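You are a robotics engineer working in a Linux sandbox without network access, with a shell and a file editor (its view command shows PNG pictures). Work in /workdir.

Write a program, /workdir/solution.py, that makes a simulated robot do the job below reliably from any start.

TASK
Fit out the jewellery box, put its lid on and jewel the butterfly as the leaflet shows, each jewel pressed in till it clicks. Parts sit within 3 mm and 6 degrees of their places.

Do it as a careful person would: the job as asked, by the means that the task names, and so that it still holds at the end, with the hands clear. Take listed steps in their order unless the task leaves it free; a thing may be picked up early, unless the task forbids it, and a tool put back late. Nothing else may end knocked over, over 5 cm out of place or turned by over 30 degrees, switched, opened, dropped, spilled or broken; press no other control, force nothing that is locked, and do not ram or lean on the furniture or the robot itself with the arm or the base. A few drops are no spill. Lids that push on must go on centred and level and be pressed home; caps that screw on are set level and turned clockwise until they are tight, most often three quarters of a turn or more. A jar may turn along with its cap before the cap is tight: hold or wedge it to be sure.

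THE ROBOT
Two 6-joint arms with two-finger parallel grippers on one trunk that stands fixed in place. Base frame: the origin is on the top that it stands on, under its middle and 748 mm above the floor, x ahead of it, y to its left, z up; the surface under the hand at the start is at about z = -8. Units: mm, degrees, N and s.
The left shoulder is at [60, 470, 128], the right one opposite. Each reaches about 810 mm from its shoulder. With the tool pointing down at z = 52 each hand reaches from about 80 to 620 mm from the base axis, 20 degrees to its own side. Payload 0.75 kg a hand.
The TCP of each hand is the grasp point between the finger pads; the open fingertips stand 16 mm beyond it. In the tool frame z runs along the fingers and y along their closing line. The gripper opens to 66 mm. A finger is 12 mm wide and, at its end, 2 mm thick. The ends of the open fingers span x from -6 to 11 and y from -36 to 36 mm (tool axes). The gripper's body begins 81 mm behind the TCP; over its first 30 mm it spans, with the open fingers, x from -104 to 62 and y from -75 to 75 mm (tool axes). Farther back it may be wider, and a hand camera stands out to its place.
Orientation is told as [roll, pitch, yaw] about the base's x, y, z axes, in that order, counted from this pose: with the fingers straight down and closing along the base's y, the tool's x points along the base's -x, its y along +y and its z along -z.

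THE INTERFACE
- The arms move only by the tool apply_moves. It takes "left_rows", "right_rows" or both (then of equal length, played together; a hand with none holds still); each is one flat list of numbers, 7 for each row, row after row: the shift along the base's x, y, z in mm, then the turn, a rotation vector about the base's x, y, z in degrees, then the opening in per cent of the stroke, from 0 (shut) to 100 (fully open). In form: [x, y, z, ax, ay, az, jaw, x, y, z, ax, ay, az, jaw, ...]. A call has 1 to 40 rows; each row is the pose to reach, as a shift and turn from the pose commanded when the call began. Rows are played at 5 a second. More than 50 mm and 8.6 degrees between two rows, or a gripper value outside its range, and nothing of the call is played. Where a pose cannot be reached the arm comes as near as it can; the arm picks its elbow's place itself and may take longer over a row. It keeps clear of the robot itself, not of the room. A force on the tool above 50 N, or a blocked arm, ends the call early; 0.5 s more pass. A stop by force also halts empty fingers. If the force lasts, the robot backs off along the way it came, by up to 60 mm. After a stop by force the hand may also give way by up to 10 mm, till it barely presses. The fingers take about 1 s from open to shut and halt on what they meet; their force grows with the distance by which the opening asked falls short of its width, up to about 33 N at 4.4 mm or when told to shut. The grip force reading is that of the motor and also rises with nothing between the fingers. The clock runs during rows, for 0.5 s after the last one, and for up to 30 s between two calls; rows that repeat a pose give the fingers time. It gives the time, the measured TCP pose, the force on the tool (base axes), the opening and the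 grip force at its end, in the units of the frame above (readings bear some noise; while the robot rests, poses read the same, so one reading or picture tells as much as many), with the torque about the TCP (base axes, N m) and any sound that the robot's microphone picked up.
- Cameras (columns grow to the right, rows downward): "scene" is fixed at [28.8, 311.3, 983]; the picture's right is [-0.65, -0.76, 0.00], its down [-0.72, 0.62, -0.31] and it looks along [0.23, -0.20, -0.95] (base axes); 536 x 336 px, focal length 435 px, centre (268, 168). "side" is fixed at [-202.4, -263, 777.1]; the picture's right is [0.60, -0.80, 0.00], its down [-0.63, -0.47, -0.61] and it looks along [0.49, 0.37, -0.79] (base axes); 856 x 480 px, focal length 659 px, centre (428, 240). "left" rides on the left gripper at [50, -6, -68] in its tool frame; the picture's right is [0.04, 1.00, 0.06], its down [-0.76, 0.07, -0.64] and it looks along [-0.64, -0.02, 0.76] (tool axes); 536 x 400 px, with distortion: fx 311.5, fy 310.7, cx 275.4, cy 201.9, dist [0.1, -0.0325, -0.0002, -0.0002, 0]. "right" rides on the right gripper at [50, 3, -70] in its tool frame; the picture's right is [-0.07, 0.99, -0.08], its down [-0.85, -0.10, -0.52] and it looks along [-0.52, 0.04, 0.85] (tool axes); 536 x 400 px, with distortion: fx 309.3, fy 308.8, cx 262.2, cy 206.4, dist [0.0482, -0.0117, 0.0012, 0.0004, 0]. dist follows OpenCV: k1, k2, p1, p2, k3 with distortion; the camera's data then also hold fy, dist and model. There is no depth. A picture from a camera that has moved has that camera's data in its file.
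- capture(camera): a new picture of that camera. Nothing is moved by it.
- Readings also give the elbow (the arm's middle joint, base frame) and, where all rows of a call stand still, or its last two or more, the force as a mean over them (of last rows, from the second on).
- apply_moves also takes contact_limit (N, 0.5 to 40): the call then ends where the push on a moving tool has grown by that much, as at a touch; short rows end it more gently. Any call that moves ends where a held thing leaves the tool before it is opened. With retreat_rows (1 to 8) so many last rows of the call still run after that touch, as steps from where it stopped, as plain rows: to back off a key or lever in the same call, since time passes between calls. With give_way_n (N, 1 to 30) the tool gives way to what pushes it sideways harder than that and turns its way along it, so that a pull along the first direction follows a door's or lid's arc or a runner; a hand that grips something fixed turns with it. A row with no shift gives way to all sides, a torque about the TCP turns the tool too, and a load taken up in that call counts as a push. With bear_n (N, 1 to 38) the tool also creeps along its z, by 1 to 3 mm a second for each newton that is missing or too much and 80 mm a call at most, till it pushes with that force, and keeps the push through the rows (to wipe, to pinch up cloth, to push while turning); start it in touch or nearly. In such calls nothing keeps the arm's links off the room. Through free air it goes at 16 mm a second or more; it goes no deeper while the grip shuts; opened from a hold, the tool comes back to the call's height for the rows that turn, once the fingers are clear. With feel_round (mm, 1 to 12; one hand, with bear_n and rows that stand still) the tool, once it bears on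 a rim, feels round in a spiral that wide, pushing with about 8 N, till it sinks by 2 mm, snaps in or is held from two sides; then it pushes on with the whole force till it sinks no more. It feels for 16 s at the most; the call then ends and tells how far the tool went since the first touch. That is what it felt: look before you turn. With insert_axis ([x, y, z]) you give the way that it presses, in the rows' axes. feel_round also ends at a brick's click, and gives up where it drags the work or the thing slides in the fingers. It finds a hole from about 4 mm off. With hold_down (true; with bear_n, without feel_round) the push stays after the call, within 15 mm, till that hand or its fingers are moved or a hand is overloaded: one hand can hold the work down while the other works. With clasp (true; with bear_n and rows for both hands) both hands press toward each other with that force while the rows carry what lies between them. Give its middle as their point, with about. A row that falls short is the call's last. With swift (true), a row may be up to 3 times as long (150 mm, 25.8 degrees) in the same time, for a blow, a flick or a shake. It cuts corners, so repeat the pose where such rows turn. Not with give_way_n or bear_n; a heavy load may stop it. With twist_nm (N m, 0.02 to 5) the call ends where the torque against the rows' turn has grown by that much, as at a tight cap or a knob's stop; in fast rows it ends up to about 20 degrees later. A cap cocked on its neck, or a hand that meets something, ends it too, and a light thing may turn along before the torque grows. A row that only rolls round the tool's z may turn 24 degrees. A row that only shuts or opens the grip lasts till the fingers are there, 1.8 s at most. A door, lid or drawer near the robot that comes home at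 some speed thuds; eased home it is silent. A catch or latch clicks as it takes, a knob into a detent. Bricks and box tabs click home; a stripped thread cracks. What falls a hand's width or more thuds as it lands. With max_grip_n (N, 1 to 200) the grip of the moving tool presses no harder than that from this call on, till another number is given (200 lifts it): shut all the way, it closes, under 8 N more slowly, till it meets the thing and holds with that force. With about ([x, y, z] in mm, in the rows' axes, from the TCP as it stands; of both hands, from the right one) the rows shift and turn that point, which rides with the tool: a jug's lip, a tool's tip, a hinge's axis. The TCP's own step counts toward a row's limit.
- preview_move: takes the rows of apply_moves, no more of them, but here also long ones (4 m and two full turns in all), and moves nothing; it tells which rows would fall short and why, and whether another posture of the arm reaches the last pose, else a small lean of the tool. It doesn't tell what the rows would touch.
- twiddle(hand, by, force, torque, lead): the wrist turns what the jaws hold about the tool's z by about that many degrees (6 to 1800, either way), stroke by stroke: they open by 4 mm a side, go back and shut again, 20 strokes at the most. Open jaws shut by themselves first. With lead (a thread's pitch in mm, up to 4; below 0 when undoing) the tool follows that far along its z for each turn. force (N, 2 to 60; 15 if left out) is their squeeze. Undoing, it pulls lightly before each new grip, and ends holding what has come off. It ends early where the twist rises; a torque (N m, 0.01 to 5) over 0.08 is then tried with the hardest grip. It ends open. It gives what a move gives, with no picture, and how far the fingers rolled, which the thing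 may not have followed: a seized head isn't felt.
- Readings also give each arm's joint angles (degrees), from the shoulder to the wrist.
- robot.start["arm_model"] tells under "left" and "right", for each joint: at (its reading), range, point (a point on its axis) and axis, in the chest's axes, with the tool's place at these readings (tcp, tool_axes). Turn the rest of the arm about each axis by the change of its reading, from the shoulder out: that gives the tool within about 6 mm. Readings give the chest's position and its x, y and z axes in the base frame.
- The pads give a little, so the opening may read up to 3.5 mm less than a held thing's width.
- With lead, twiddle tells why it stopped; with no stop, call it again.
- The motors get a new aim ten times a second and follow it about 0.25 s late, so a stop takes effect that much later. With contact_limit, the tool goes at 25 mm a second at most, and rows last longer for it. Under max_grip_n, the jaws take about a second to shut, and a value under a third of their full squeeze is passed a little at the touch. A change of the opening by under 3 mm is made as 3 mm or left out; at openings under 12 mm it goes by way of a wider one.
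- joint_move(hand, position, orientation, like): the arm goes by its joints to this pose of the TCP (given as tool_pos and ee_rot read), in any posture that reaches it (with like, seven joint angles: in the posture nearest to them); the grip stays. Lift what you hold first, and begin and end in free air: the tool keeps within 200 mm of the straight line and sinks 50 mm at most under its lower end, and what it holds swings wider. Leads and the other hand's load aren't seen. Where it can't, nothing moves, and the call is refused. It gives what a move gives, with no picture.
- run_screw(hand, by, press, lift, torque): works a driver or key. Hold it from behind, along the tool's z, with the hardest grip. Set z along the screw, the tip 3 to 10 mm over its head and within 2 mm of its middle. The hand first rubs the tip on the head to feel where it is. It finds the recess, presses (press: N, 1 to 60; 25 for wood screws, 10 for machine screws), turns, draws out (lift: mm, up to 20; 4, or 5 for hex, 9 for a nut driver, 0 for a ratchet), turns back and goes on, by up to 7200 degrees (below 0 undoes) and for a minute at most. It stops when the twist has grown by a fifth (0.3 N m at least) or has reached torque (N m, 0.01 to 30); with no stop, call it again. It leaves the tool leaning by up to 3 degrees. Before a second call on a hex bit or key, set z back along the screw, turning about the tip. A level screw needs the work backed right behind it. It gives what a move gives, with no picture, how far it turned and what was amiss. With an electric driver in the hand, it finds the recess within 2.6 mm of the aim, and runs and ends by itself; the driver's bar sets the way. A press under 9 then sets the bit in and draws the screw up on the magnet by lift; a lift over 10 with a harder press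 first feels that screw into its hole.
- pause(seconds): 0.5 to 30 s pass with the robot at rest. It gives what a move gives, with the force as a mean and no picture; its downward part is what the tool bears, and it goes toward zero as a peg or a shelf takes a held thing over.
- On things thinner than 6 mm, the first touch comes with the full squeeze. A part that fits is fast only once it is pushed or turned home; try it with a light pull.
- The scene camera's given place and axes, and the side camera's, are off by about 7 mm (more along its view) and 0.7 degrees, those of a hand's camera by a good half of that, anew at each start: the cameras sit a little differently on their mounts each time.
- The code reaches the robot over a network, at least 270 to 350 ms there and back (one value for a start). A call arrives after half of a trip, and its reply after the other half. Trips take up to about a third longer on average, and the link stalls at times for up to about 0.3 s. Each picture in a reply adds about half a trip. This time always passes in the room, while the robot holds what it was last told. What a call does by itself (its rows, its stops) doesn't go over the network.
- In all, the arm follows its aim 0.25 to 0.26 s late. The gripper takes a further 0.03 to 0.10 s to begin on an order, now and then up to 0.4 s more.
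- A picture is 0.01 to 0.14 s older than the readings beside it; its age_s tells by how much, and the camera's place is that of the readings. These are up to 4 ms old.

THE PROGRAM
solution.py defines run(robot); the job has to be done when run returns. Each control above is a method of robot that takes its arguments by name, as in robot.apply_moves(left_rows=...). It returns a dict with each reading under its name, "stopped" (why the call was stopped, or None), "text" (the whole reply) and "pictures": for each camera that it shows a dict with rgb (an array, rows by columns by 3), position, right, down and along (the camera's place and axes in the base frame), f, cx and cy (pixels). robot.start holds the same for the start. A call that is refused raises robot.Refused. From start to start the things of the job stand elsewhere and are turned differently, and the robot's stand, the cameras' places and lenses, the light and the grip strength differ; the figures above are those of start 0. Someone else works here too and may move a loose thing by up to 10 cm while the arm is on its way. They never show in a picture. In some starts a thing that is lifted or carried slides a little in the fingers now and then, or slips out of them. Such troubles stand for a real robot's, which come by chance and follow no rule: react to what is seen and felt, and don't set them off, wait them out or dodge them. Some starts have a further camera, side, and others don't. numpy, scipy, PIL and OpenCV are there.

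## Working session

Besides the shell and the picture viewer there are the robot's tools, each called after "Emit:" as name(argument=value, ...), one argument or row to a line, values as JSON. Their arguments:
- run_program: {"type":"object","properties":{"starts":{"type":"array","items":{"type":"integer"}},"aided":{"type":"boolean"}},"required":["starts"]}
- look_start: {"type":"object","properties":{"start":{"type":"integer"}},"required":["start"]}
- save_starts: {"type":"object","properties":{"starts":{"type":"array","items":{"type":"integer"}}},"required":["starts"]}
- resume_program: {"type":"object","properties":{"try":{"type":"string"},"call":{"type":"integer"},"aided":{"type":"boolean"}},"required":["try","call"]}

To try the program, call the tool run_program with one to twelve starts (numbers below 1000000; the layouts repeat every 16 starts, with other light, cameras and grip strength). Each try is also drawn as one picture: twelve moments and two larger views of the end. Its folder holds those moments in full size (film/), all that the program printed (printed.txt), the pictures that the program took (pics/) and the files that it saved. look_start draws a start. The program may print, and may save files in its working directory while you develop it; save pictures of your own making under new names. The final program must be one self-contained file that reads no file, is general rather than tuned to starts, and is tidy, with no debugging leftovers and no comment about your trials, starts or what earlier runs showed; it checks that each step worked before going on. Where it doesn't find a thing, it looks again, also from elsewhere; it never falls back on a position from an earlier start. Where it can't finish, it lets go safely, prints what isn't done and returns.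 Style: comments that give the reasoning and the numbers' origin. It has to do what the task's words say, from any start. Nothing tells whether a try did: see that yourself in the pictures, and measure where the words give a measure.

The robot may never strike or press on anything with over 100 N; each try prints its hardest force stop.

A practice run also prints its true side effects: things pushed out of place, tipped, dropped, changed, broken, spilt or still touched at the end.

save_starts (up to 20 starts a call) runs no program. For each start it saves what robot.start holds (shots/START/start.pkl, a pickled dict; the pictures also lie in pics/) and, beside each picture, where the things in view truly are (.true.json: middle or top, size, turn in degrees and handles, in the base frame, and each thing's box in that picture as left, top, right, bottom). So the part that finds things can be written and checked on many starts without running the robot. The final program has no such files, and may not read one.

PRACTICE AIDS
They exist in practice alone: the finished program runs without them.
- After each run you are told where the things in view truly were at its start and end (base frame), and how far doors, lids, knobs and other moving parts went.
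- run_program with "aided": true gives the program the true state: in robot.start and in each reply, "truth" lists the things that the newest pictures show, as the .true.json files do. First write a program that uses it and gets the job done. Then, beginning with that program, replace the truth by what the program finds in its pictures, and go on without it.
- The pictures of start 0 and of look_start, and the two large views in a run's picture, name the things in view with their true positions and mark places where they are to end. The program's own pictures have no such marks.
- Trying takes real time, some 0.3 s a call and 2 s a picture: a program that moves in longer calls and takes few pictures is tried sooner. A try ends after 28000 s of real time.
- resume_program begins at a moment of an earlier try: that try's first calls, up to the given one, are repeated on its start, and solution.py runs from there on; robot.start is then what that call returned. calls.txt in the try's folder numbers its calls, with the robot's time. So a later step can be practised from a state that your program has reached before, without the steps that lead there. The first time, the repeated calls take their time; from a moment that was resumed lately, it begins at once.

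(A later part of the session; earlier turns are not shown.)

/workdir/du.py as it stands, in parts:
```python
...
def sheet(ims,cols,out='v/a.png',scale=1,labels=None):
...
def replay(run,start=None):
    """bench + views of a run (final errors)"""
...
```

```bash
cd /workdir && cat src/50_bench.py
```

```text
# ---------------------------------------------------------------------------------------------
# The bench: what lies where, and how the hands get about without touching it.
# ---------------------------------------------------------------------------------------------

CRUISE = 115.0           # over the table: clears the lidded box (79 mm) with a part hanging below the fingers
TRUNK_RADIUS = 60.0


class Thing:
    """A thing on the bench: its edges for the camera, and blocks (low corner, high corner) to keep clear of."""

    def __init__(self, name, edges, blocks, rounding=0.0):
        self.name, self.edges, self.blocks, self.rounding = name, edges, np.array(blocks, float), rounding
        self.pose = None

    def distance(self, points):
        """How far each point is from the thing; below zero it is inside."""
        local = apply(inverse(self.pose), points)[:, None]
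        out = np.maximum(self.blocks[:, 0] - local, local - self.blocks[:, 1])
        level = norm(out[..., :2].clip(0)) + out[..., :2].max(2).clip(None, 0) - self.rounding
        out = np.stack([level, out[..., 2]], -1)
        return (norm(out.clip(0)) + out.max(2).clip(None, 0)).min(1)


def finger_points(gap):
    """Points on the outside of both fingers, which widen like wedges from their tips (tool frame)."""
    back = np.array([0, 3, 6, 10, 15, 21, 28, 36, 45, 54])
    points = np.array([(x, y + gap / 2, 16 - b) for b in back
                       for x in np.linspace(-3.5 - 0.36 * b, 7.5 + 0.2 * b, 4) for y in (0.1 * b, 2 + 0.44 * b)])
    return np.vstack([points, points * MIRROR_Y])


# The gripper's rails, the bracket on one side of them and the camera on the other.
HAND_POINTS = np.vstack([grid((-35, 35), (-75, -35, 0, 35, 75), (-70,)), grid((-104, -70), (-30, 30), (-81, -140)),
                         grid((40, 70), (-20, 20), (-55,))])


def hand_turn(yaw, lean=(0, 0, 0)):
    """The fingers pointing down, turned by the yaw and then leant by a rotation vector."""
    return rot(lean) @ rot_z(yaw) @ FINGERS_DOWN


class Bench:
    """The arms and the big things, with the ways to look at those and to calibrate on them."""

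    def __init__(self, robot):
        self.robot = robot
        self.left, self.right = self.arms = Arm(robot, "left"), Arm(robot, "right")
        self.table = -5.0
        self.box = Thing("box", box_edges, BOX_BLOCKS)
        self.lid = Thing("lid", lid_edges, [((-BOX_X, -BOX_Y, -LID_FACE), (BOX_X, BOX_Y, 0)), HANDLE_BLOCK])
        self.board = Thing("board", board_edges, [((-BOARD_X, -BOARD_Y, 0), (BOARD_X, BOARD_Y, BOARD_TOP))])
        self.things = [self.box, self.lid, self.board]
        self.sightings = []
        self.working = None

    def placed(self, but=()):
        return [thing for thing in self.things if thing.pose is not None and thing not in but]

    def room(self, points, but=()):
        """How far these points are from the trunk, the leaflet and the things on the table."""
        # The leaflet stands behind the kit and leans back; the wall here is a safe stand-in for it.
        behind = max([420] + [thing.pose[0, 3] + 105 for thing in (self.box, self.board) if thing.pose is not None])
        gaps = [norm(points[:, :2]) - TRUNK_RADIUS, behind + 0.4 * (points[:, 2] - self.table) - points[:, 0]]
        return min(gap.min() for gap in gaps + [thing.distance(points) for thing in self.placed(but)])

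    def clearance(self, T, gap, but=()):
        """How far a hand at this pose is from everything. The coarse points of its body count as 8 mm nearer."""
        fingers, body = apply(T, finger_points(gap)), apply(T, HAND_POINTS)
        return min(self.room(fingers, but), fingers[:, 2].min() - self.table + 2,
                   self.room(body) - 8, body[:, 2].min() - self.table - 8)

    def rest(self, arm):
        return pose((300, 1.15 * arm.shoulder[1], 230), FINGERS_DOWN)

    def lifted(self, T):
        return shifted(T, Z * max(self.table + CRUISE + 16 - T[2, 3], 0))

    def travel(self, arm, T):
        """Bring a hand to a pose in free air, over the top of the things, while the other keeps out of the way."""
        if self.working not in (None, arm):
            self.travel(self.working, self.rest(self.working))
        self.working = arm
        if not arm.aim_known:
            arm.glide(self.lifted(arm.tool()), 20)
            arm.rehome(arm.tool())
        start = arm.tool()
        if norm((T - start)[:2, 3]) < 25 and np.abs(arm.joints_for(T) - arm.q).max() < 15:
            return arm.glide(T, 20)
        arm.swing(self.lifted(start), self.lifted(T), T)

    def viewpoints(self, arm, point, distance, aside=0.0):
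        """Poses of a hand, with their joints, from which its camera sees a point above the fingers."""
        sight = apply(arm.mount, unit((aside, -0.22, 1)) * distance)
        leans = np.vstack([(0, 0, 0), ring(14, 6), ring(28, 8)])
        for yaw, lean in itertools.product(range(-180, 180, 20), leans):
            R = hand_turn(yaw, lean)
            T = pose(point - R @ sight, R)
            if T[2, 3] > self.table + 0.4 * min(distance, 200) and arm.margin(T) > 3 \
                    and self.clearance(T, STROKE) > 0.12 * min(distance, 200):
                yield T, arm.joints_for(T)

    def look_at(self, arm, point, distance, way=-Z, unlike=()):
        """A picture of a point, taken about along a way, with little travel, and not from where others were."""
        def cost(T, q):
            eye = (T @ arm.mount)[:3, 3]
            crowd = sum(max(30 - angle_between(eye - point, view.pose[:3, 3] - point), 0) for view in unlike)
            return angle_between(point - eye, way) + 0.15 * np.abs(q - arm.q).max() + 2 * crowd

        if arm.opening < STROKE:
            arm.jaws(STROKE)
        for stretch in (1, 1.25, 1.6, 2):
            options = list(self.viewpoints(arm, point, distance * stretch))
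            if options:
                self.travel(arm, min(options, key=lambda option: cost(*option))[0])
                return arm.look()
        raise Trouble(f"the {arm.name} camera cannot get a view of {np.round(point)}")

    def height(self, thing):
        return LID_FACE if thing is self.lid else 0.0

    def spot(self, thing, view, middle, radius):
        """The box or the lid in a picture whose own pose may be centimetres and degrees off; or None."""
        def best_fit(guesses):
            fits = [fit_pose([view], thing.edges, T, (15, 15, 15, 4, 4, 4), (16, 10, 6, 3, 2, 2),
                             grid([0], [0], (-10, 0, 10))) for T in guesses]
            return max((fit for fit in fits if fit.share > 0.8 and fit.found > 170), key=lambda fit: fit.found,
                       default=None)

        middle = np.r_[middle[:2], self.table + self.height(thing)]
        yaws = np.arange(0, 360 if thing is self.lid else 180, 4)
        return best_fit(T for _, T in scan([view], thing.edges(Z * 1000), middle, radius, yaws, 4))

    def sight(self, thing, view, middle, radius):
        fit = self.spot(thing, view, middle, radius)
        if fit:
            self.sightings.append((thing, view, inverse(view.pose) @ fit.pose))
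            thing.pose = pose(fit.pose[:3, 3], rot_z(heading(fit.pose[:3, 0])))
        return fit

    def adjust(self):
        """Fit the arms' errors and the table's height so that box and lid lie level and alike in all pictures.

        The pictures are compared in pairs, with a loss that levels off, so a thing may have been moved in between.
        """
        spread = np.r_[np.tile([1, 0.7, 0.7, 3, 3, 4, 6, 6, 6, 2, 2, 2, 0.4, 0.4, 0.4], 2), 8]
        pairs = np.array([(i, j) for i, j in itertools.combinations(range(len(self.sightings)), 2)
                          if self.sightings[i][0] is self.sightings[j][0]], int).reshape(-1, 2)
        heights = [self.height(thing) for thing, _, _ in self.sightings]

        def misses(values):
            self.left.errors, self.right.errors, (rise,) = np.split(values * spread, (15, 30))
            self.table = rise - 5
            T = np.array([view.arm.tool(view.q) @ view.arm.mount @ seen for _, view, seen in self.sightings])
            places = np.c_[T[:, :2, 3], heading(T[:, :, 0].T)]
            apart = places[pairs[:, 0]] - places[pairs[:, 1]]
            apart[:, 2] = 2 * wrap(apart[:, 2], 180)
            # One picture gives a place to about 0.5 mm and a tilt to about 0.006.
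            return np.r_[(T[:, 2, 3] - heights - self.table) / 0.5, T[:, :2, 2].ravel() / 0.006,
                         apart.ravel() / 1.5, values]

        values = np.zeros(31)
        for scale in (8, 3, 1.5):
            values = least_squares(misses, values, loss="cauchy", f_scale=scale, max_nfev=15, ftol=1e-4).x
        misses(values)
        for thing, view, seen in self.sightings:
            view.arm.register(view)
            T = view.pose @ seen
            thing.pose = pose((*T[:2, 3], self.table + self.height(thing)), rot_z(heading(T[:3, 0])))

    def circle(self, arm, thing, count):
        """Sight a thing from poses as unlike each other as can be, so that every joint's error shows."""
        point = thing.pose[:3, 3] + Z * (30 if thing is self.box else 0)
        options = []
        for distance, aside in itertools.product(range(220, 500, 50), (0, 0.4, -0.4)):
            if (distance < 330 and not aside) or len(options) < 60:
                options += [(T, q) for T, q in self.viewpoints(arm, point, distance, aside)
                            if angle_between((T @ arm.mount)[:3, 3] - point, Z) < 54]
        if not options:
            return
        joints = np.array([q for _, q in options]) * (2, 1.5, 1, 2, 2, 1)
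        chosen = [norm(joints - joints.mean(0)).argmin()]
        while len(chosen) < count:
            chosen.append(norm(joints[:, None] - joints[chosen]).min(1).argmax())
        for index in sorted(chosen, key=lambda index: joints[index, 5] * -np.sign(arm.q[5])):
            self.travel(arm, options[index][0])
            self.sight(thing, arm.look(), thing.pose[:3, 3], 130)

    def search(self, arm, things):
        """Look over the bench from high up till these things have been sighted."""
        spots = grid((280, 200, 340), (150, 400, 0, 570, 280, -150), (0,))
        for spot in spots:
            if not things:
                return
            view = self.look_at(arm, spot, 380)
            things = [thing for thing in things if not self.sight(thing, view, spot, 220)]
        if things:
            raise Trouble(f"the {things[0].name} is nowhere to be seen")

    def calibrate(self):
        for arm in self.arms:
            arm.rehome(shifted(arm.tool(), Z * 15))
            views = []
            for opening in (20, 42, STROKE):
                arm.jaws(opening)
                views.append(arm.look())
            arm.fit_mount(views)
        self.working = self.right
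        self.search(self.left, [self.box, self.lid])
        self.circle(self.left, self.lid, 6)
        self.circle(self.left, self.box, 8)
        self.adjust()
        self.circle(self.right, self.box, 10)
        self.adjust()
```

```bash
cd /workdir && cat du.py dev_log.py x_help.py x5.py mkres.py truth.py; cat cal3.py
```

```text
import pickle,cv2,numpy as np
np.set_printoptions(precision=2,suppress=True,linewidth=200)
def load(r): return pickle.load(open(f'runs/{r}/log.pkl','rb'))
def sheet(ims,cols,out='v/a.png',scale=1,labels=None):
    o=[]
    for i,im in enumerate(ims):
        im=np.ascontiguousarray(np.clip(im,0,255).astype(np.uint8))
        if im.ndim==2: im=np.dstack([im]*3)
        if scale!=1: im=cv2.resize(im,None,fx=scale,fy=scale,interpolation=cv2.INTER_CUBIC if scale>1 else cv2.INTER_AREA)
        im=im.copy(); cv2.putText(im,str(labels[i] if labels is not None else i),(3,14),0,0.45,(255,0,0),1); o.append(im)
    H=max(i.shape[0] for i in o); W=max(i.shape[1] for i in o)
    o=[np.pad(i,((0,H-i.shape[0]),(0,W-i.shape[1]),(0,0))) for i in o]
    while len(o)%cols: o.append(o[0]*0)
    cv2.imwrite(out,np.vstack([np.hstack(o[i:i+cols]) for i in range(0,len(o),cols)])[...,::-1])
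class FR:
    def __init__(s,st): s.start=st
def replay(run,start=None):
    """bench + views of a run (final errors)"""
    import sol
    D=load(run); s=int(run.split('start')[1].split('_')[0]) if start is None else start
    b=sol.Bench(FR(pickle.load(open(f'shots/{s%16}/start.pkl','rb')))); st=D['state']; b.table=st['table']
    for a in b.arms: vars(a).update(st['arms'][a.name])
    for t,p in zip(b.things,st['poses']): t.pose=p
    V={}
    for l in D['log']:
        if l['kind']!='look': continue
        p=dict(l['pic']); p['rgb']=cv2.imdecode(p['rgb'],1); v=sol.View(p); v.arm=getattr(b,l['h']); v.q=l['q']; v.gap=l['gap']; v.arm.register(v); v.n=l['n']; v.tag=l['tag']; v.truth=l['truth']; V[v.n]=v
    return b,V,D
def draw(v,items,s=1,r=10):
    from sol import apply,inverse
    im=cv2.resize(v.rgb,None,fx=s,fy=s,interpolation=cv2.INTER_CUBIC)
    for T,edges in items:
        P=edges(apply(inverse(T),v.pose[:3,3]))[0] if callable(edges) else edges
        for u in v.project(apply(T,P)): cv2.circle(im,tuple(np.round(((np.clip(u,-999,999)+.5)*s-.5)*16).astype(int)),r,(255,255,0),-1,cv2.LINE_AA,4)
    return im
def crop(im,v,p,w,s=1):
    u=v.project(np.asarray(p,float)); return cv2.getRectSubPix(np.float32(im),(int(w*s),int(w*s)),tuple(map(float,(u+.5)*s-.5)))
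import pickle, time, traceback, zlib, base64
np.set_printoptions(precision=2, suppress=True, linewidth=200)
LOG = []
TRUTH = {}
class Spy:
    def __init__(s, robot):
        s.r = robot; s.start = robot.start; s.Refused = robot.Refused; s.truth = robot.start.get('truth'); s.n = 0
    def __getattr__(s, k):
        f = getattr(s.r, k)
        def g(**a):
            r = f(**a); s.n += 1
            if k == 'capture': s.pic = r['pictures'][a['camera']]; s.truth = r.get('truth')
            else: LOG.append(dict(kind=k, n=s.n, args=a, r={x: y for x, y in r.items() if x not in ('pictures', 'truth')}))
            return r
        return g
_look = Arm.look
def look(self):
    v = _look(self); import sys
    f = sys._getframe(1); tag = []
    while f and len(tag) < 5: tag.append(f.f_code.co_name); f = f.f_back
    p = dict(self.robot.pic); p['rgb'] = cv2.imencode('.png', np.asarray(p['rgb']))[1]
    v.n = self.robot.n
    LOG.append(dict(kind='look', n=self.robot.n, h=self.name, pic=p, truth=self.robot.truth, q=v.q, gap=v.gap, pose=v.pose, mount=self.mount, errors=self.errors.copy(), tag=tag))
    return v
Arm.look = look
def state(b):
    return dict(table=b.table, arms={a.name: {k: v for k, v in vars(a).items() if k not in ('robot', 'reply', 'held')} for a in b.arms}, poses=[t.pose for t in b.things], working=b.working and b.working.name)
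def dump(b):
    pickle.dump(dict(log=LOG, state=state(b), sight=[(t.name, v.n, s) for t, v, s in b.sightings]), open('log.pkl', 'wb'))
MARKS = {}
def mark(b, label=''):
    MARKS[b.robot.n] = pickle.dumps(state(b)); print('MARK', b.robot.n, label)
def plain(o):
    return {k: v for k, v in vars(o).items() if k not in ('robot', 'reply', 'edges', 'sounds') and not isinstance(v, (Thing, Arm))}
def state(b):
    return dict(table=b.table, n=b.robot.n, arms={a.name: plain(a) for a in b.arms}, poses=[t.pose for t in b.things], things=[plain(t) for t in b.things], working=b.working and b.working.name)
def dump(b):
    pickle.dump(dict(log=LOG, chest=b.robot.start['chest position'], state=state(b), marks=MARKS, sight=[(t.name, v.n, s) for t, v, s in b.sightings]), open('log.pkl', 'wb'))
def begin(robot, cls):
    spy = Spy(robot)
    if 'RESUME' not in globals(): return cls(spy), False
    spy.start, st = pickle.loads(zlib.decompress(base64.b64decode(RESUME)))
    b = cls(spy); b.table = st['table']; spy.n = st.get('n', 0)
    for a in b.arms: vars(a).update(st['arms'][a.name])
    for t, p in zip(b.things, st['poses']): t.pose = p
    for t, p in zip(b.things, st.get('things', [])): vars(t).update({k: v for k, v in p.items() if k not in ('blocks', 'rounding')})
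    b.working = st['working'] and getattr(b, st['working'])
    return b, True
def tru(b, name):
    return [(t['centre'], t['yaw'], t['tilt']) for t in b.robot.truth or [] if name in t['name']]
def extra(arm):
    return [x for x in arm.reply['text'].split('\n') if not x.startswith(('left_', 'right_', 'chest', 'time_s')) and 'joints allow' not in x]
GRIP = np.array([2.0, 0, 16])
def at(R, tip): return pose(np.asarray(tip) - R @ GRIP, R)
def best(arm, Ts): return max(Ts, key=lambda T: min(arm.margin(T), 15) - 0.01 * abs(arm.joints_for(T)[5]))
def rep(b, arm, label, name=None, T=None):
    if name: arm.look()
    print(label, b.robot.n, 'tip', apply(arm.tool(), GRIP), '' if T is None else pose_twist(inverse(T) @ arm.tool()), 'gap', arm.gap, arm.reply[arm.name + '_grasp_force'], 'F', arm.reply[arm.name + '_wrist_force'], tru(b, name) if name else '', extra(arm) or '')
def take(b, arm, T, gap, name, **o):
    b.travel(arm, shifted(T, Z * 60)); arm.jaws(66); arm.look(); arm.jaws(gap)
    arm.glide(shifted(T, Z * 25)); arm.settle(shifted(T, Z * 22)); arm.look()
    arm.glide(T, 5); arm.settle(T); rep(b, arm, 'down', name, T)
    arm.jaws(0, **o); rep(b, arm, 'shut', name, T)
    G = arm.tool()
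    arm.glide(shifted(G, Z * 40), 6); rep(b, arm, 'up', name)
    return G
def frame(b, box, lid):
    a = heading(b.lid.pose[:3, 3] - b.box.pose[:3, 3]) - heading(np.subtract(lid, box))
    a = (a + wrap(heading(b.box.pose[:3, 0]) - box[2], 180) + wrap(heading(b.lid.pose[:3, 0]) - lid[2])) / 3
    return pose(b.box.pose[:3, 3] - rot_z(a) @ (box[0], box[1], 0), rot_z(a))
def run(robot):
    b, _ = begin(robot, Bench)
    try:
        b.calibrate(); mark(b)
        print('table', b.table, len(b.sightings)); print(b.left.errors); print(b.right.errors)
        b.travel(b.right, b.rest(b.right)); r = b.robot.capture(camera='scene'); tr = r['truth']
        LOG.append(dict(kind='scene', truth=tr, n=b.robot.n))
        c = np.mean([t['centre'] for t in tr if 'divider' in t['name']], 0) + (-45, -28, -10)
        pick = lambda p: b.right if p[1] < 10 else b.left
        a = pick(c)
        for dx, dy in ((-80, -110), (50, -110), (50, 0), (-80, 0), (-80, 110), (50, 110)):
            b.look_at(a, c + (dx, dy, 0), 260)
        J = [t for t in tr if t['name'].endswith('jewel')]
        odd = [t for t in J if t['tilt'] > 3] + [t for t in J if t['tilt'] <= 3][int(c[0]) % 4::4] + [t for t in tr if 'pad' in t['name']]
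        for t in sorted(odd, key=lambda t: pick(t['centre']) is not a):
            vs = []
            for k in range(3 if t['tilt'] > 3 or 'pad' in t['name'] else 2):
                vs.append(b.look_at(pick(t['centre']), np.array(t['centre']), 160 if 'pad' in t['name'] else 140, unlike=vs))
        for t in tr:
            if 'divider' in t['name']:
                p = np.array(t['centre']); a = pick(p)
                T = best(a, [at(hand_turn(t['yaw'] + y), p + Z * 85) for y in (0, 180)])
                T = shifted(T, T[:3, 0] * 25)
                if a.margin(T) > 0: b.travel(a, T); a.look()
    except Exception: traceback.print_exc(file=__import__('sys').stdout)
    dump(b)
# mkres.py run [call] -> res.py holding the state at that mark (default: end)
import sys,pickle,zlib,base64,numpy as np
run=sys.argv[1]; D=pickle.load(open(f'runs/{run}/log.pkl','rb'))
st=pickle.loads(D['marks'][int(sys.argv[2])]) if len(sys.argv)>2 else D['state']
st.setdefault('n',D['log'][-1]['n'])
s=pickle.load(open('shots/0/start.pkl','rb'))
for p in s['pictures'].values(): p['rgb']=np.zeros((4,4,3),np.uint8)
s['chest position']=D.get('chest') or pickle.load(open(f"shots/{int(run.split('start')[1].split('_')[0])%16}/start.pkl",'rb'))['chest position']
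open('res.py','w').write('RESUME = %r\n'%base64.b64encode(zlib.compress(pickle.dumps((s,st)))))
print('call',st['n'])
import json,glob
def things(s):
    out={}
    for f in sorted(glob.glob(f'shots/{s}/pics/*.true.json')):
        for t in json.load(open(f))['things']:
            out[(t['name'],tuple(t.get('centre',t.get('top',[]))))]=t
    return list(out.values())
if __name__=='__main__':
  import pickle
  for s in range(20):
    d=pickle.load(open(f'shots/{s}/start.pkl','rb'))
    print('==',s,list(d['pictures']),d['left_tool_pos'],d['right_tool_pos'],d['arm_model']['left']['point'][1],d['arm_model']['right']['point'][1],d['chest position'])
    for t in things(s):
        if 'jewel ' in t['name']+' ' : continue
        print('   ',t['name'],t['centre'],t['size'],t['yaw'],t['tilt'],t['foot_top_z'],{k:v for k,v in t.items() if k not in('name','centre','size','yaw','tilt','foot_top_z','box')} or '')
    print('   ','; '.join(f"{t['name'][:-6]} {[int(v) for v in t['centre']]}{'' if t['tilt']==0 else ' TILT %d'%t['tilt']}" for t in things(s) if 'jewel ' in t['name']+' '))
# joint image-space fit of box/lid model offsets over many runs
from du import *; from sol import *; import glob, sol
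fam={}
def family(p,d,eye):
    if abs(d[2])>.5: return 'corner'
    out=np.cross(d,Z); shows=(eye-p)@out>0; big=abs(p[0])>88 or abs(p[1])>63
    return {(True,True):'otop',(True,False):'itop',(False,True):'obot',(False,False):'floor'}[bool(p[2]>30),bool(big)]+('+' if shows else '-')
names=['otop+','otop-','itop+','itop-','obot+','floor-','top_z','floor_z','lidscale','wing','hole','face']
H=np.zeros((len(names),)*2); g=np.zeros(len(names)); per=[]
for run in sorted(glob.glob('runs/016_*')):
    b,V,D=replay(run[5:]); tz=[t for l in D['log'] if l['kind']=='scene' for t in l['truth'] if 'box' in t['name']][0]['foot_top_z'][0]
    J=[];r=[]
    for n,k,s in D['sight']:
        v=V[k]; arm=v.arm; t=getattr(b,n); W=t.pose; own=v.pose@s
        if abs(pose_twist(inverse(W)@own)[5])>90: own=own@pose(R=rot_z(180))
        eye=apply(inverse(own),v.pose[:3,3]); P,Dd,S=t.edges(eye); u=v.project(apply(own,P)); nn=unit(v.project(apply(own,P+.1*Dd))-u)[:,::-1]*[1,-1]
        off,st=edge_candidates(v,u,nn,S,2); ok=(st[:,0]>.3)&(abs(off[:,0])<1.3); P,Dd,nn=P[ok],Dd[ok],nn[ok]; obs=u[ok]+nn*off[ok,:1]
        def pr(e=arm.errors,W=W,P=P): return ((v.pixels(apply(inverse(arm.tool(v.q,e)@arm.mount)@W,P))-obs)*nn).sum(1)
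        r0=pr(); j=np.zeros((len(P),37+len(names))); o=15*(arm is b.right)
        for i in range(15): j[:,o+i]=(pr(e=arm.errors+.01*np.eye(15)[i])-r0)/.01
        for i,c in zip((0,1,5,2),(30,31,32,36) if n=='box' else (33,34,35,36)): j[:,c]=(pr(W=W@twist_pose(.01*np.eye(6)[i]))-r0)/.01
        dout=(pr(P=P+.01*np.cross(Dd,Z))-r0)/.01; dz=j[:,36]; c=lambda s:37+names.index(s)
        if n=='box':
            F=np.array([family(p,d,eye) for p,d in zip(P,Dd)])
            for f in names[:6]: j[:,c(f)]=dout*(F==f)
            j[:,c('top_z')]=dz*(P[:,2]>45); j[:,c('floor_z')]=dz*(F=='floor-'); keep=F!='corner'; j=j[keep]; r0=r0[keep]
        else:
            hole=norm(P[:,None]-LID_HOLES).min(1)<5
            j[:,c('lidscale')]=(pr(P=P*1.0001)-r0)/.01; j[:,c('wing')]=dout*~hole; j[:,c('hole')]=dout*hole; j[:,c('face')]=dz
        J.append(j); r.append(r0)
    J=np.vstack(J); r=np.concatenate(r); sp=np.r_[np.tile([1,.7,.7,3,3,4,6,6,6,2,2,2,.4,.4,.4],2),[50]*7]; x0=np.r_[b.left.errors,b.right.errors,np.zeros(7)]
    A=J.T@J/4; a=-J.T@r/4; A[:37,:37]+=np.diag(sp**-2.); a[:37]-=x0/sp**2
    K=A[37:,:37]@np.linalg.inv(A[:37,:37]); h=A[37:,37:]-K@A[:37,37:]; gg=a[37:]-K@a[:37]; H+=h; g+=gg
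    per.append((run,A,a,J,r,x0,b.table-tz)); print(run[-2:],np.linalg.solve(h+np.eye(len(names))*.1,gg))
m=np.linalg.solve(H,g); print(dict(zip(names,m.round(2).tolist())))
for run,A,a,J,r,x0,dt in per:
    x=np.linalg.solve(A[:37,:37],a[:37]-A[:37,37:]@m); e=x+x0
    print(run[-2:],r.std().round(2),(r+J@np.r_[x,m]).std().round(2),e[[1,2,9,10,11]],e[[16,17,24,25,26]],'table err',(dt+x[36]-e[[8,23]]))
```

```bash
cd /workdir && cat x2.py x3.py x4.py | head -220; ls runs shots
```

```text
def run(robot):
    b, _ = begin(robot, Bench); arm = b.left; rng = np.random.default_rng(0); out = []
    try:
        for p in ((300, 300, 110), (300, 60, 110)):
            T = pose(p, hand_turn(0)); arm.rehome(T); q0 = arm.joints_for(T)
            up = (arm.joints_for(shifted(T, Z * 10)) - q0) / 10; up[[0, 3, 5]] = (0.12, 0.2, 0.2)
            for name, prof in dict(A=(5, 9, 9, 6, 3, 0, 0), B=(5, 7.5, 7.5, 6, 4.5, 3, 1.5, 0, 0), C=(6, 10, 10, 5, 0, 0), E=(8, 14, 14, 9, 5, 2, .5, 0, 0), D=None).items():
                for k in range(7):
                    q = arm.joints_for(shifted(T, rng.uniform(-1, 1, 3)))
                    if prof: arm.play([q - DROOP + up * s + np.sign(up) * PLAY * (1 if i < 2 else -1) for i, s in enumerate(prof)])
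                    else: arm.play([q - DROOP + np.sign(up) * PLAY * s for s in (3.5, -3.1, 2.7, -2.3, 2, -1.7, 1.4, -1.1, .8, 0, 0)])
                    r = [q, arm.q]
                    if k % 2: arm.play([arm.aim]); r.append(arm.q)
                    out.append((p, name, r))
    except Exception: traceback.print_exc(file=__import__('sys').stdout)
    pickle.dump(out, open('hop.pkl', 'wb'))
    tip = lambda q: apply(arm.tool(q), Z * 16)
    for p in ((300, 300, 110), (300, 60, 110)):
        R = rot_z(heading(p - arm.shoulder))
        for name in 'ABCED':
            O = [o[2] for o in out if o[:2] == (p, name)]
            e = np.array([tip(r[1]) - tip(r[0]) for r in O]) @ R; d = np.array([tip(r[2]) - tip(r[1]) for r in O if len(r) > 2]) @ R
            print(name, e.mean(0), e.std(0), np.std([r[1] - r[0] for r in O], 0), 'drift', np.abs(d).max(0), file=open('hop.txt', 'a'))
def run(robot):
    b, _ = begin(robot, Bench); arm = b.left
    try:
        W = frame(b, (271, 318, 177), (224, 609, 105))
        B = b.box.pose @ pose(R=rot_z(180)); P = b.lid.pose
        arm.jaws(66)
        for _ in range(4):
            T = best(arm, [P @ at(hand_turn(y), (0, 0, 4)) for y in (90, -90)])
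            b.travel(arm, shifted(T, Z * 40))
            f = fit_pose([arm.look()], lid_edges, P, (5, 5, 2, .1, .1, 2), (10, 6, 3, 2, 2)); print(f.values, f.share)
            if f.share > .7: P = f.pose; break
            P = b.spot(b.lid, b.look_at(arm, P[:3, 3], 340), P[:3, 3], 150).pose
            P = pose((*P[:2, 3], b.table + 16.5), rot_z(heading(P[:3, 0])))
        T = best(arm, [P @ at(hand_turn(y), (0, 0, 4)) for y in (90, -90)])
        G = take(b, arm, T, 34, 'lid')
        assert arm.gap > 5
        D = B @ pose((0, 0, 61)) @ inverse(P) @ T; print(arm.margin(D))
        b.travel(arm, shifted(D, Z * 50)); arm.glide(shifted(D, Z * 14)); arm.settle(shifted(D, Z * 14)); rep(b, arm, 'over', 'lid', D)
        for z in (8, 4, 1, -2):
            arm.glide(shifted(D, Z * z), 2, False); rep(b, arm, 'in', 'lid', D)
        base = arm.aim; y = arm.yielding(-Z, arm.q)
        for F in (4, 8, 12, 16, 22, 28, 35, 0):
            arm.play([arm.aim * .5 + .5 * (base + y * F), base + y * F, base + y * F]); rep(b, arm, 'F%d' % F, 'lid', D); print('    lag', arm.q - arm.aim, tru(b, 'box'))
        arm.jaws(34); rep(b, arm, 'open', 'lid', D)
        arm.glide(shifted(D, Z * 70)); arm.jaws(66); rep(b, arm, 'off', 'lid', D)
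        b.lid.pose = B @ pose((0, 0, 61))
        vs = [b.look_at(arm, b.lid.pose[:3, 3], 200)]; vs.append(b.look_at(arm, b.lid.pose[:3, 3], 200, unlike=vs))
        f = fit_pose(vs, lid_edges, b.lid.pose, (5, 5, 5, 2, 2, 2), (10, 6, 3, 2, 2)); print(f.values, f.share); b.lid.pose = f.pose
        mark(b)
    except Exception: traceback.print_exc(file=__import__('sys').stdout)
    dump(b)
def run(robot):
    b, _ = begin(robot, Bench); arm = b.left; arm.aim = arm.q
    try:
        W = twist_pose([-4.52, -1.37, -5.55, 0, 0, -0.5])
        B = b.box.pose @ pose(R=rot_z(180))
        arm.jaws(34); arm.glide(shifted(arm.tool(), Z * 70)); arm.jaws(66)
        b.lid.pose = B @ pose((0, 0, 60.5))
        vs = [b.look_at(arm, b.lid.pose[:3, 3], 200)]; vs.append(b.look_at(arm, b.lid.pose[:3, 3], 200, unlike=vs))
        f = fit_pose(vs, lid_edges, b.lid.pose, (5, 5, 5, 2, 2, 2), (10, 6, 3, 2, 2)); print(f.values, f.share); b.lid.pose = f.pose
        mark(b)
        for name, c, hole in (('small pink', (221, 47, 5), 0), ('small pink', (298, 177, 0), 1), ('large teal', (202, 181, 0), 6)):
            P = W @ pose(c)
            T = P @ at(hand_turn(0), (0, 0, 8.5))
            G = take(b, arm, T, 36, name)
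            assert arm.gap > 5
            H = pose(apply(b.lid.pose, LID_HOLES[hole]), rot_z(heading(b.lid.pose[:3, 0])))
            D = best(arm, [H @ at(hand_turn(y), (0, 0, 2.5)) for y in (0, 180)])
            b.travel(arm, shifted(D, Z * 40)); arm.look(); arm.glide(shifted(D, Z * 9)); arm.settle(shifted(D, Z * 9)); rep(b, arm, 'over', name, D)
            for z in (5, 2, 0):
                arm.glide(shifted(D, Z * z), 2, False); rep(b, arm, 'in', name, D)
            base = arm.aim; y = arm.yielding(-Z, arm.q)
            for F in (3, 6, 9, 12, 16, 20, 24, 0):
                if F and arm.reply['left_wrist_force'][2] > 40: continue
                arm.play([arm.aim * .5 + .5 * (base + y * F), base + y * F, base + y * F]); rep(b, arm, 'F%d' % F, None, D)
            arm.jaws(34); rep(b, arm, 'open', name, D)
            arm.glide(shifted(D, Z * 40)); arm.jaws(66); rep(b, arm, 'off', name, D)
            mark(b)
    except Exception: traceback.print_exc(file=__import__('sys').stdout)
    dump(b)
    print('.' * 3000)
runs:
002_start6
003_start0
004_start0
004_start2
005_start0
005_start2
006_start2
007_start1
007_start12
008_start0
009_start0
009_start4
010_start4
011_start3
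011_start4
012_start4
013_start4
014_start4
015_start4
016_start17
016_start18
016_start19
016_start20
016_start21
016_start22
016_start25
016_start26
016_start29
016_start30

shots:
0
1
10
11
12
13
14
15
16
17
18
19
2
3
4
5
6
7
8
9
```

```bash
cd /workdir && export OMP_NUM_THREADS=1 && cat > t1.py <<'E'
from du import *; from sol import *; import sys
b,V,D=replay('016_start'+sys.argv[1])
n0=[l['n'] for l in D['log'] if l['kind']=='scene'][0]
vs=[v for v in V.values() if v.n>n0]
print(len(vs))
for t in [l for l in D['log'] if l['kind']=='scene'][0]['truth']: print(t['name'],t['centre'],t['size'],t['yaw'],t['tilt'],t['foot_top_z'])
sheet([v.rgb for v in vs[:6]],3,labels=[v.n for v in vs[:6]])
sheet([v.rgb for v in vs[6:]],5,'v/b.png',scale=.7,labels=[v.n for v in vs[6:]])
E
python3 t1.py 22
```

```text
22
walnut jewellery box [309.0, 168.0, 20.0] [180.0, 130.0, 50.0] 152.0 0 [-5.0, 45.0]
butterfly lid [287.0, 452.0, 13.0] [180.0, 130.0, 37.0] -54.0 0 [-5.0, 32.0]
long divider [309.0, -76.0, 20.0] [161.0, 4.0, 28.0] 87.0 0 [6.0, 34.0]
short divider [341.0, -36.0, 20.0] [111.0, 4.0, 28.0] 87.0 0 [6.0, 34.0]
short divider [371.0, -38.0, 20.0] [111.0, 4.0, 28.0] 87.0 0 [6.0, 34.0]
purple ring pad [357.0, -195.0, 18.0] [45.0, 50.0, 31.0] -40.0 16 [-6.0, 42.0]
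large teal jewel [265.0, -32.0, 10.0] [24.0, 24.0, 21.0] 88.0 0 [0.0, 21.0]
large teal jewel [263.0, -74.0, 10.0] [24.0, 24.0, 21.0] 115.0 0 [0.0, 21.0]
small pink jewel [261.0, -116.0, 10.0] [18.0, 18.0, 20.0] -97.0 0 [0.0, 19.0]
small pink jewel [290.0, 55.0, 4.0] [18.0, 18.0, 20.0] -116.0 0 [-5.0, 14.0]
small blue jewel [223.0, -30.0, 10.0] [18.0, 18.0, 20.0] -132.0 0 [0.0, 19.0]
small blue jewel [262.0, -189.0, 3.0] [18.0, 18.0, 20.0] 8.0 93 [-8.0, 14.0]
large purple jewel [203.0, -226.0, 5.0] [24.0, 24.0, 21.0] 130.0 180 [-5.0, 15.0]
large purple jewel [226.0, 12.0, 10.0] [24.0, 24.0, 21.0] -141.0 0 [0.0, 21.0]
small teal jewel [219.0, -113.0, 10.0] [18.0, 18.0, 20.0] 147.0 0 [0.0, 19.0]
small teal jewel [397.0, 52.0, 4.0] [18.0, 18.0, 20.0] -180.0 0 [-5.0, 14.0]
```

View /workdir/v/a.png

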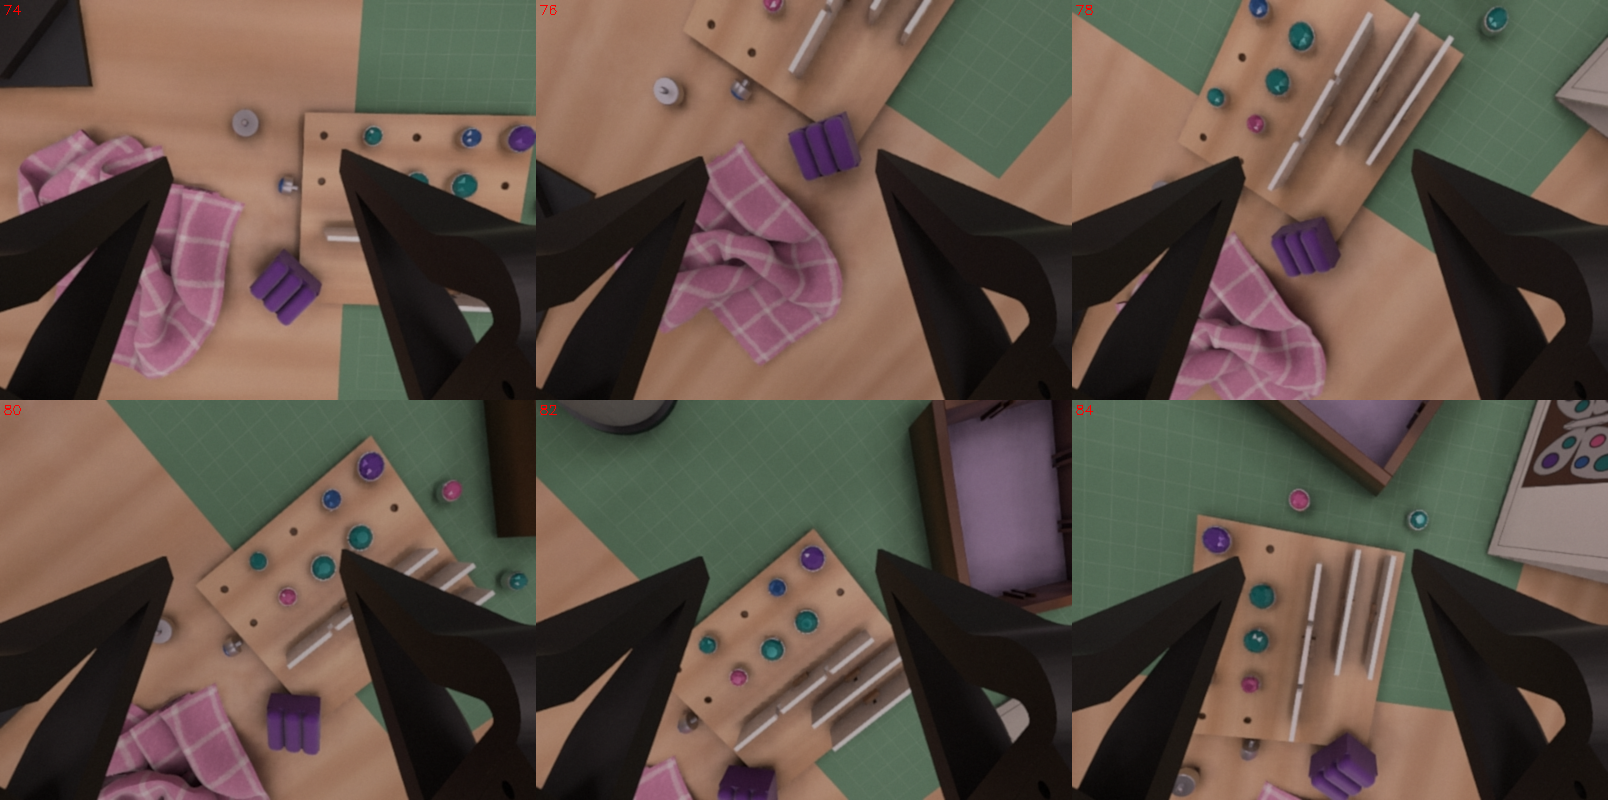

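View /workdir/v/b.png

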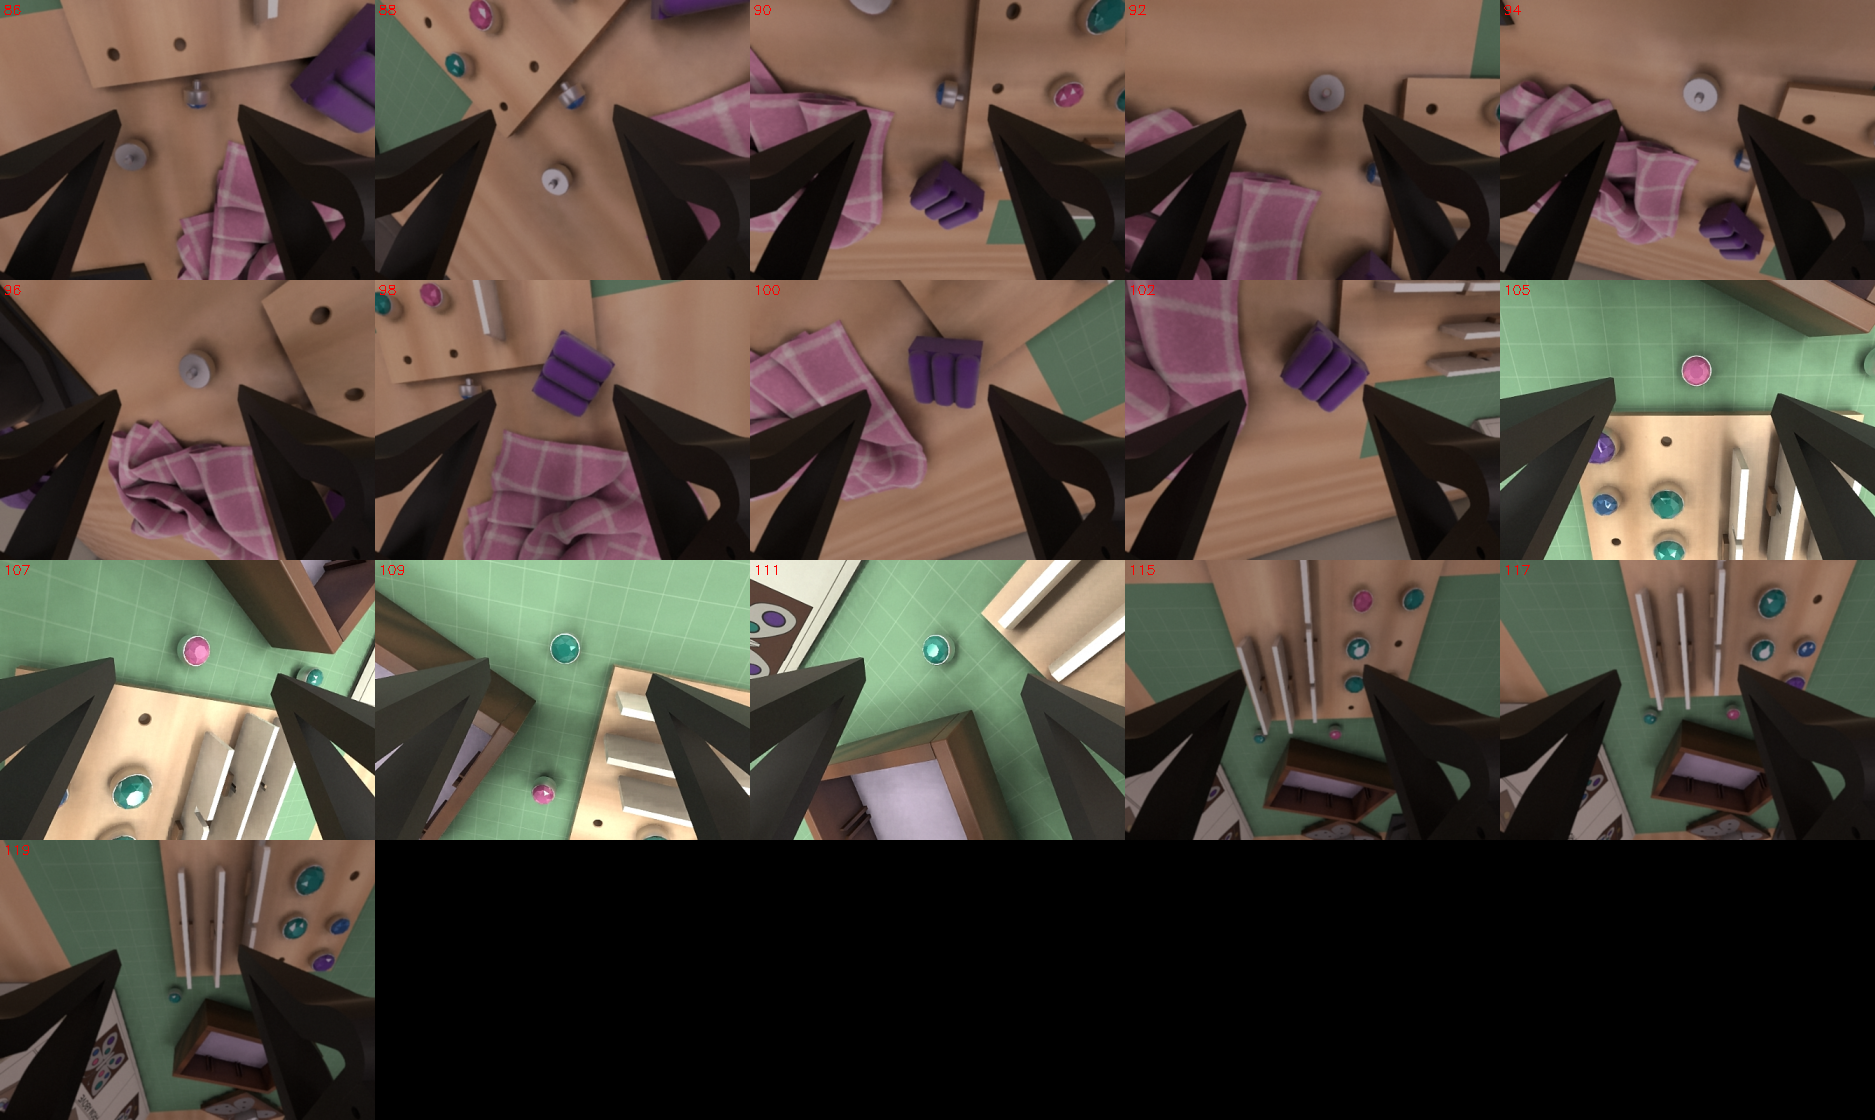

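```bash
cd /workdir && export OMP_NUM_THREADS=1 && cat > t2.py <<'E'
from du import *; from sol import *; import sys
ims=[];L=[]
for s in (17,18,19,20,21,25,26,29,30):
    b,V,D=replay('016_start%d'%s)
    n0=[l['n'] for l in D['log'] if l['kind']=='scene'][0]
    vs=[v for v in V.values() if v.n>n0]
    ims+=[vs[2].rgb,vs[4].rgb]; L+=[(s,vs[2].n),(s,vs[4].n)]
sheet(ims,4,scale=.9,labels=L)
E
python3 t2.py
```

```text
(no output)
```

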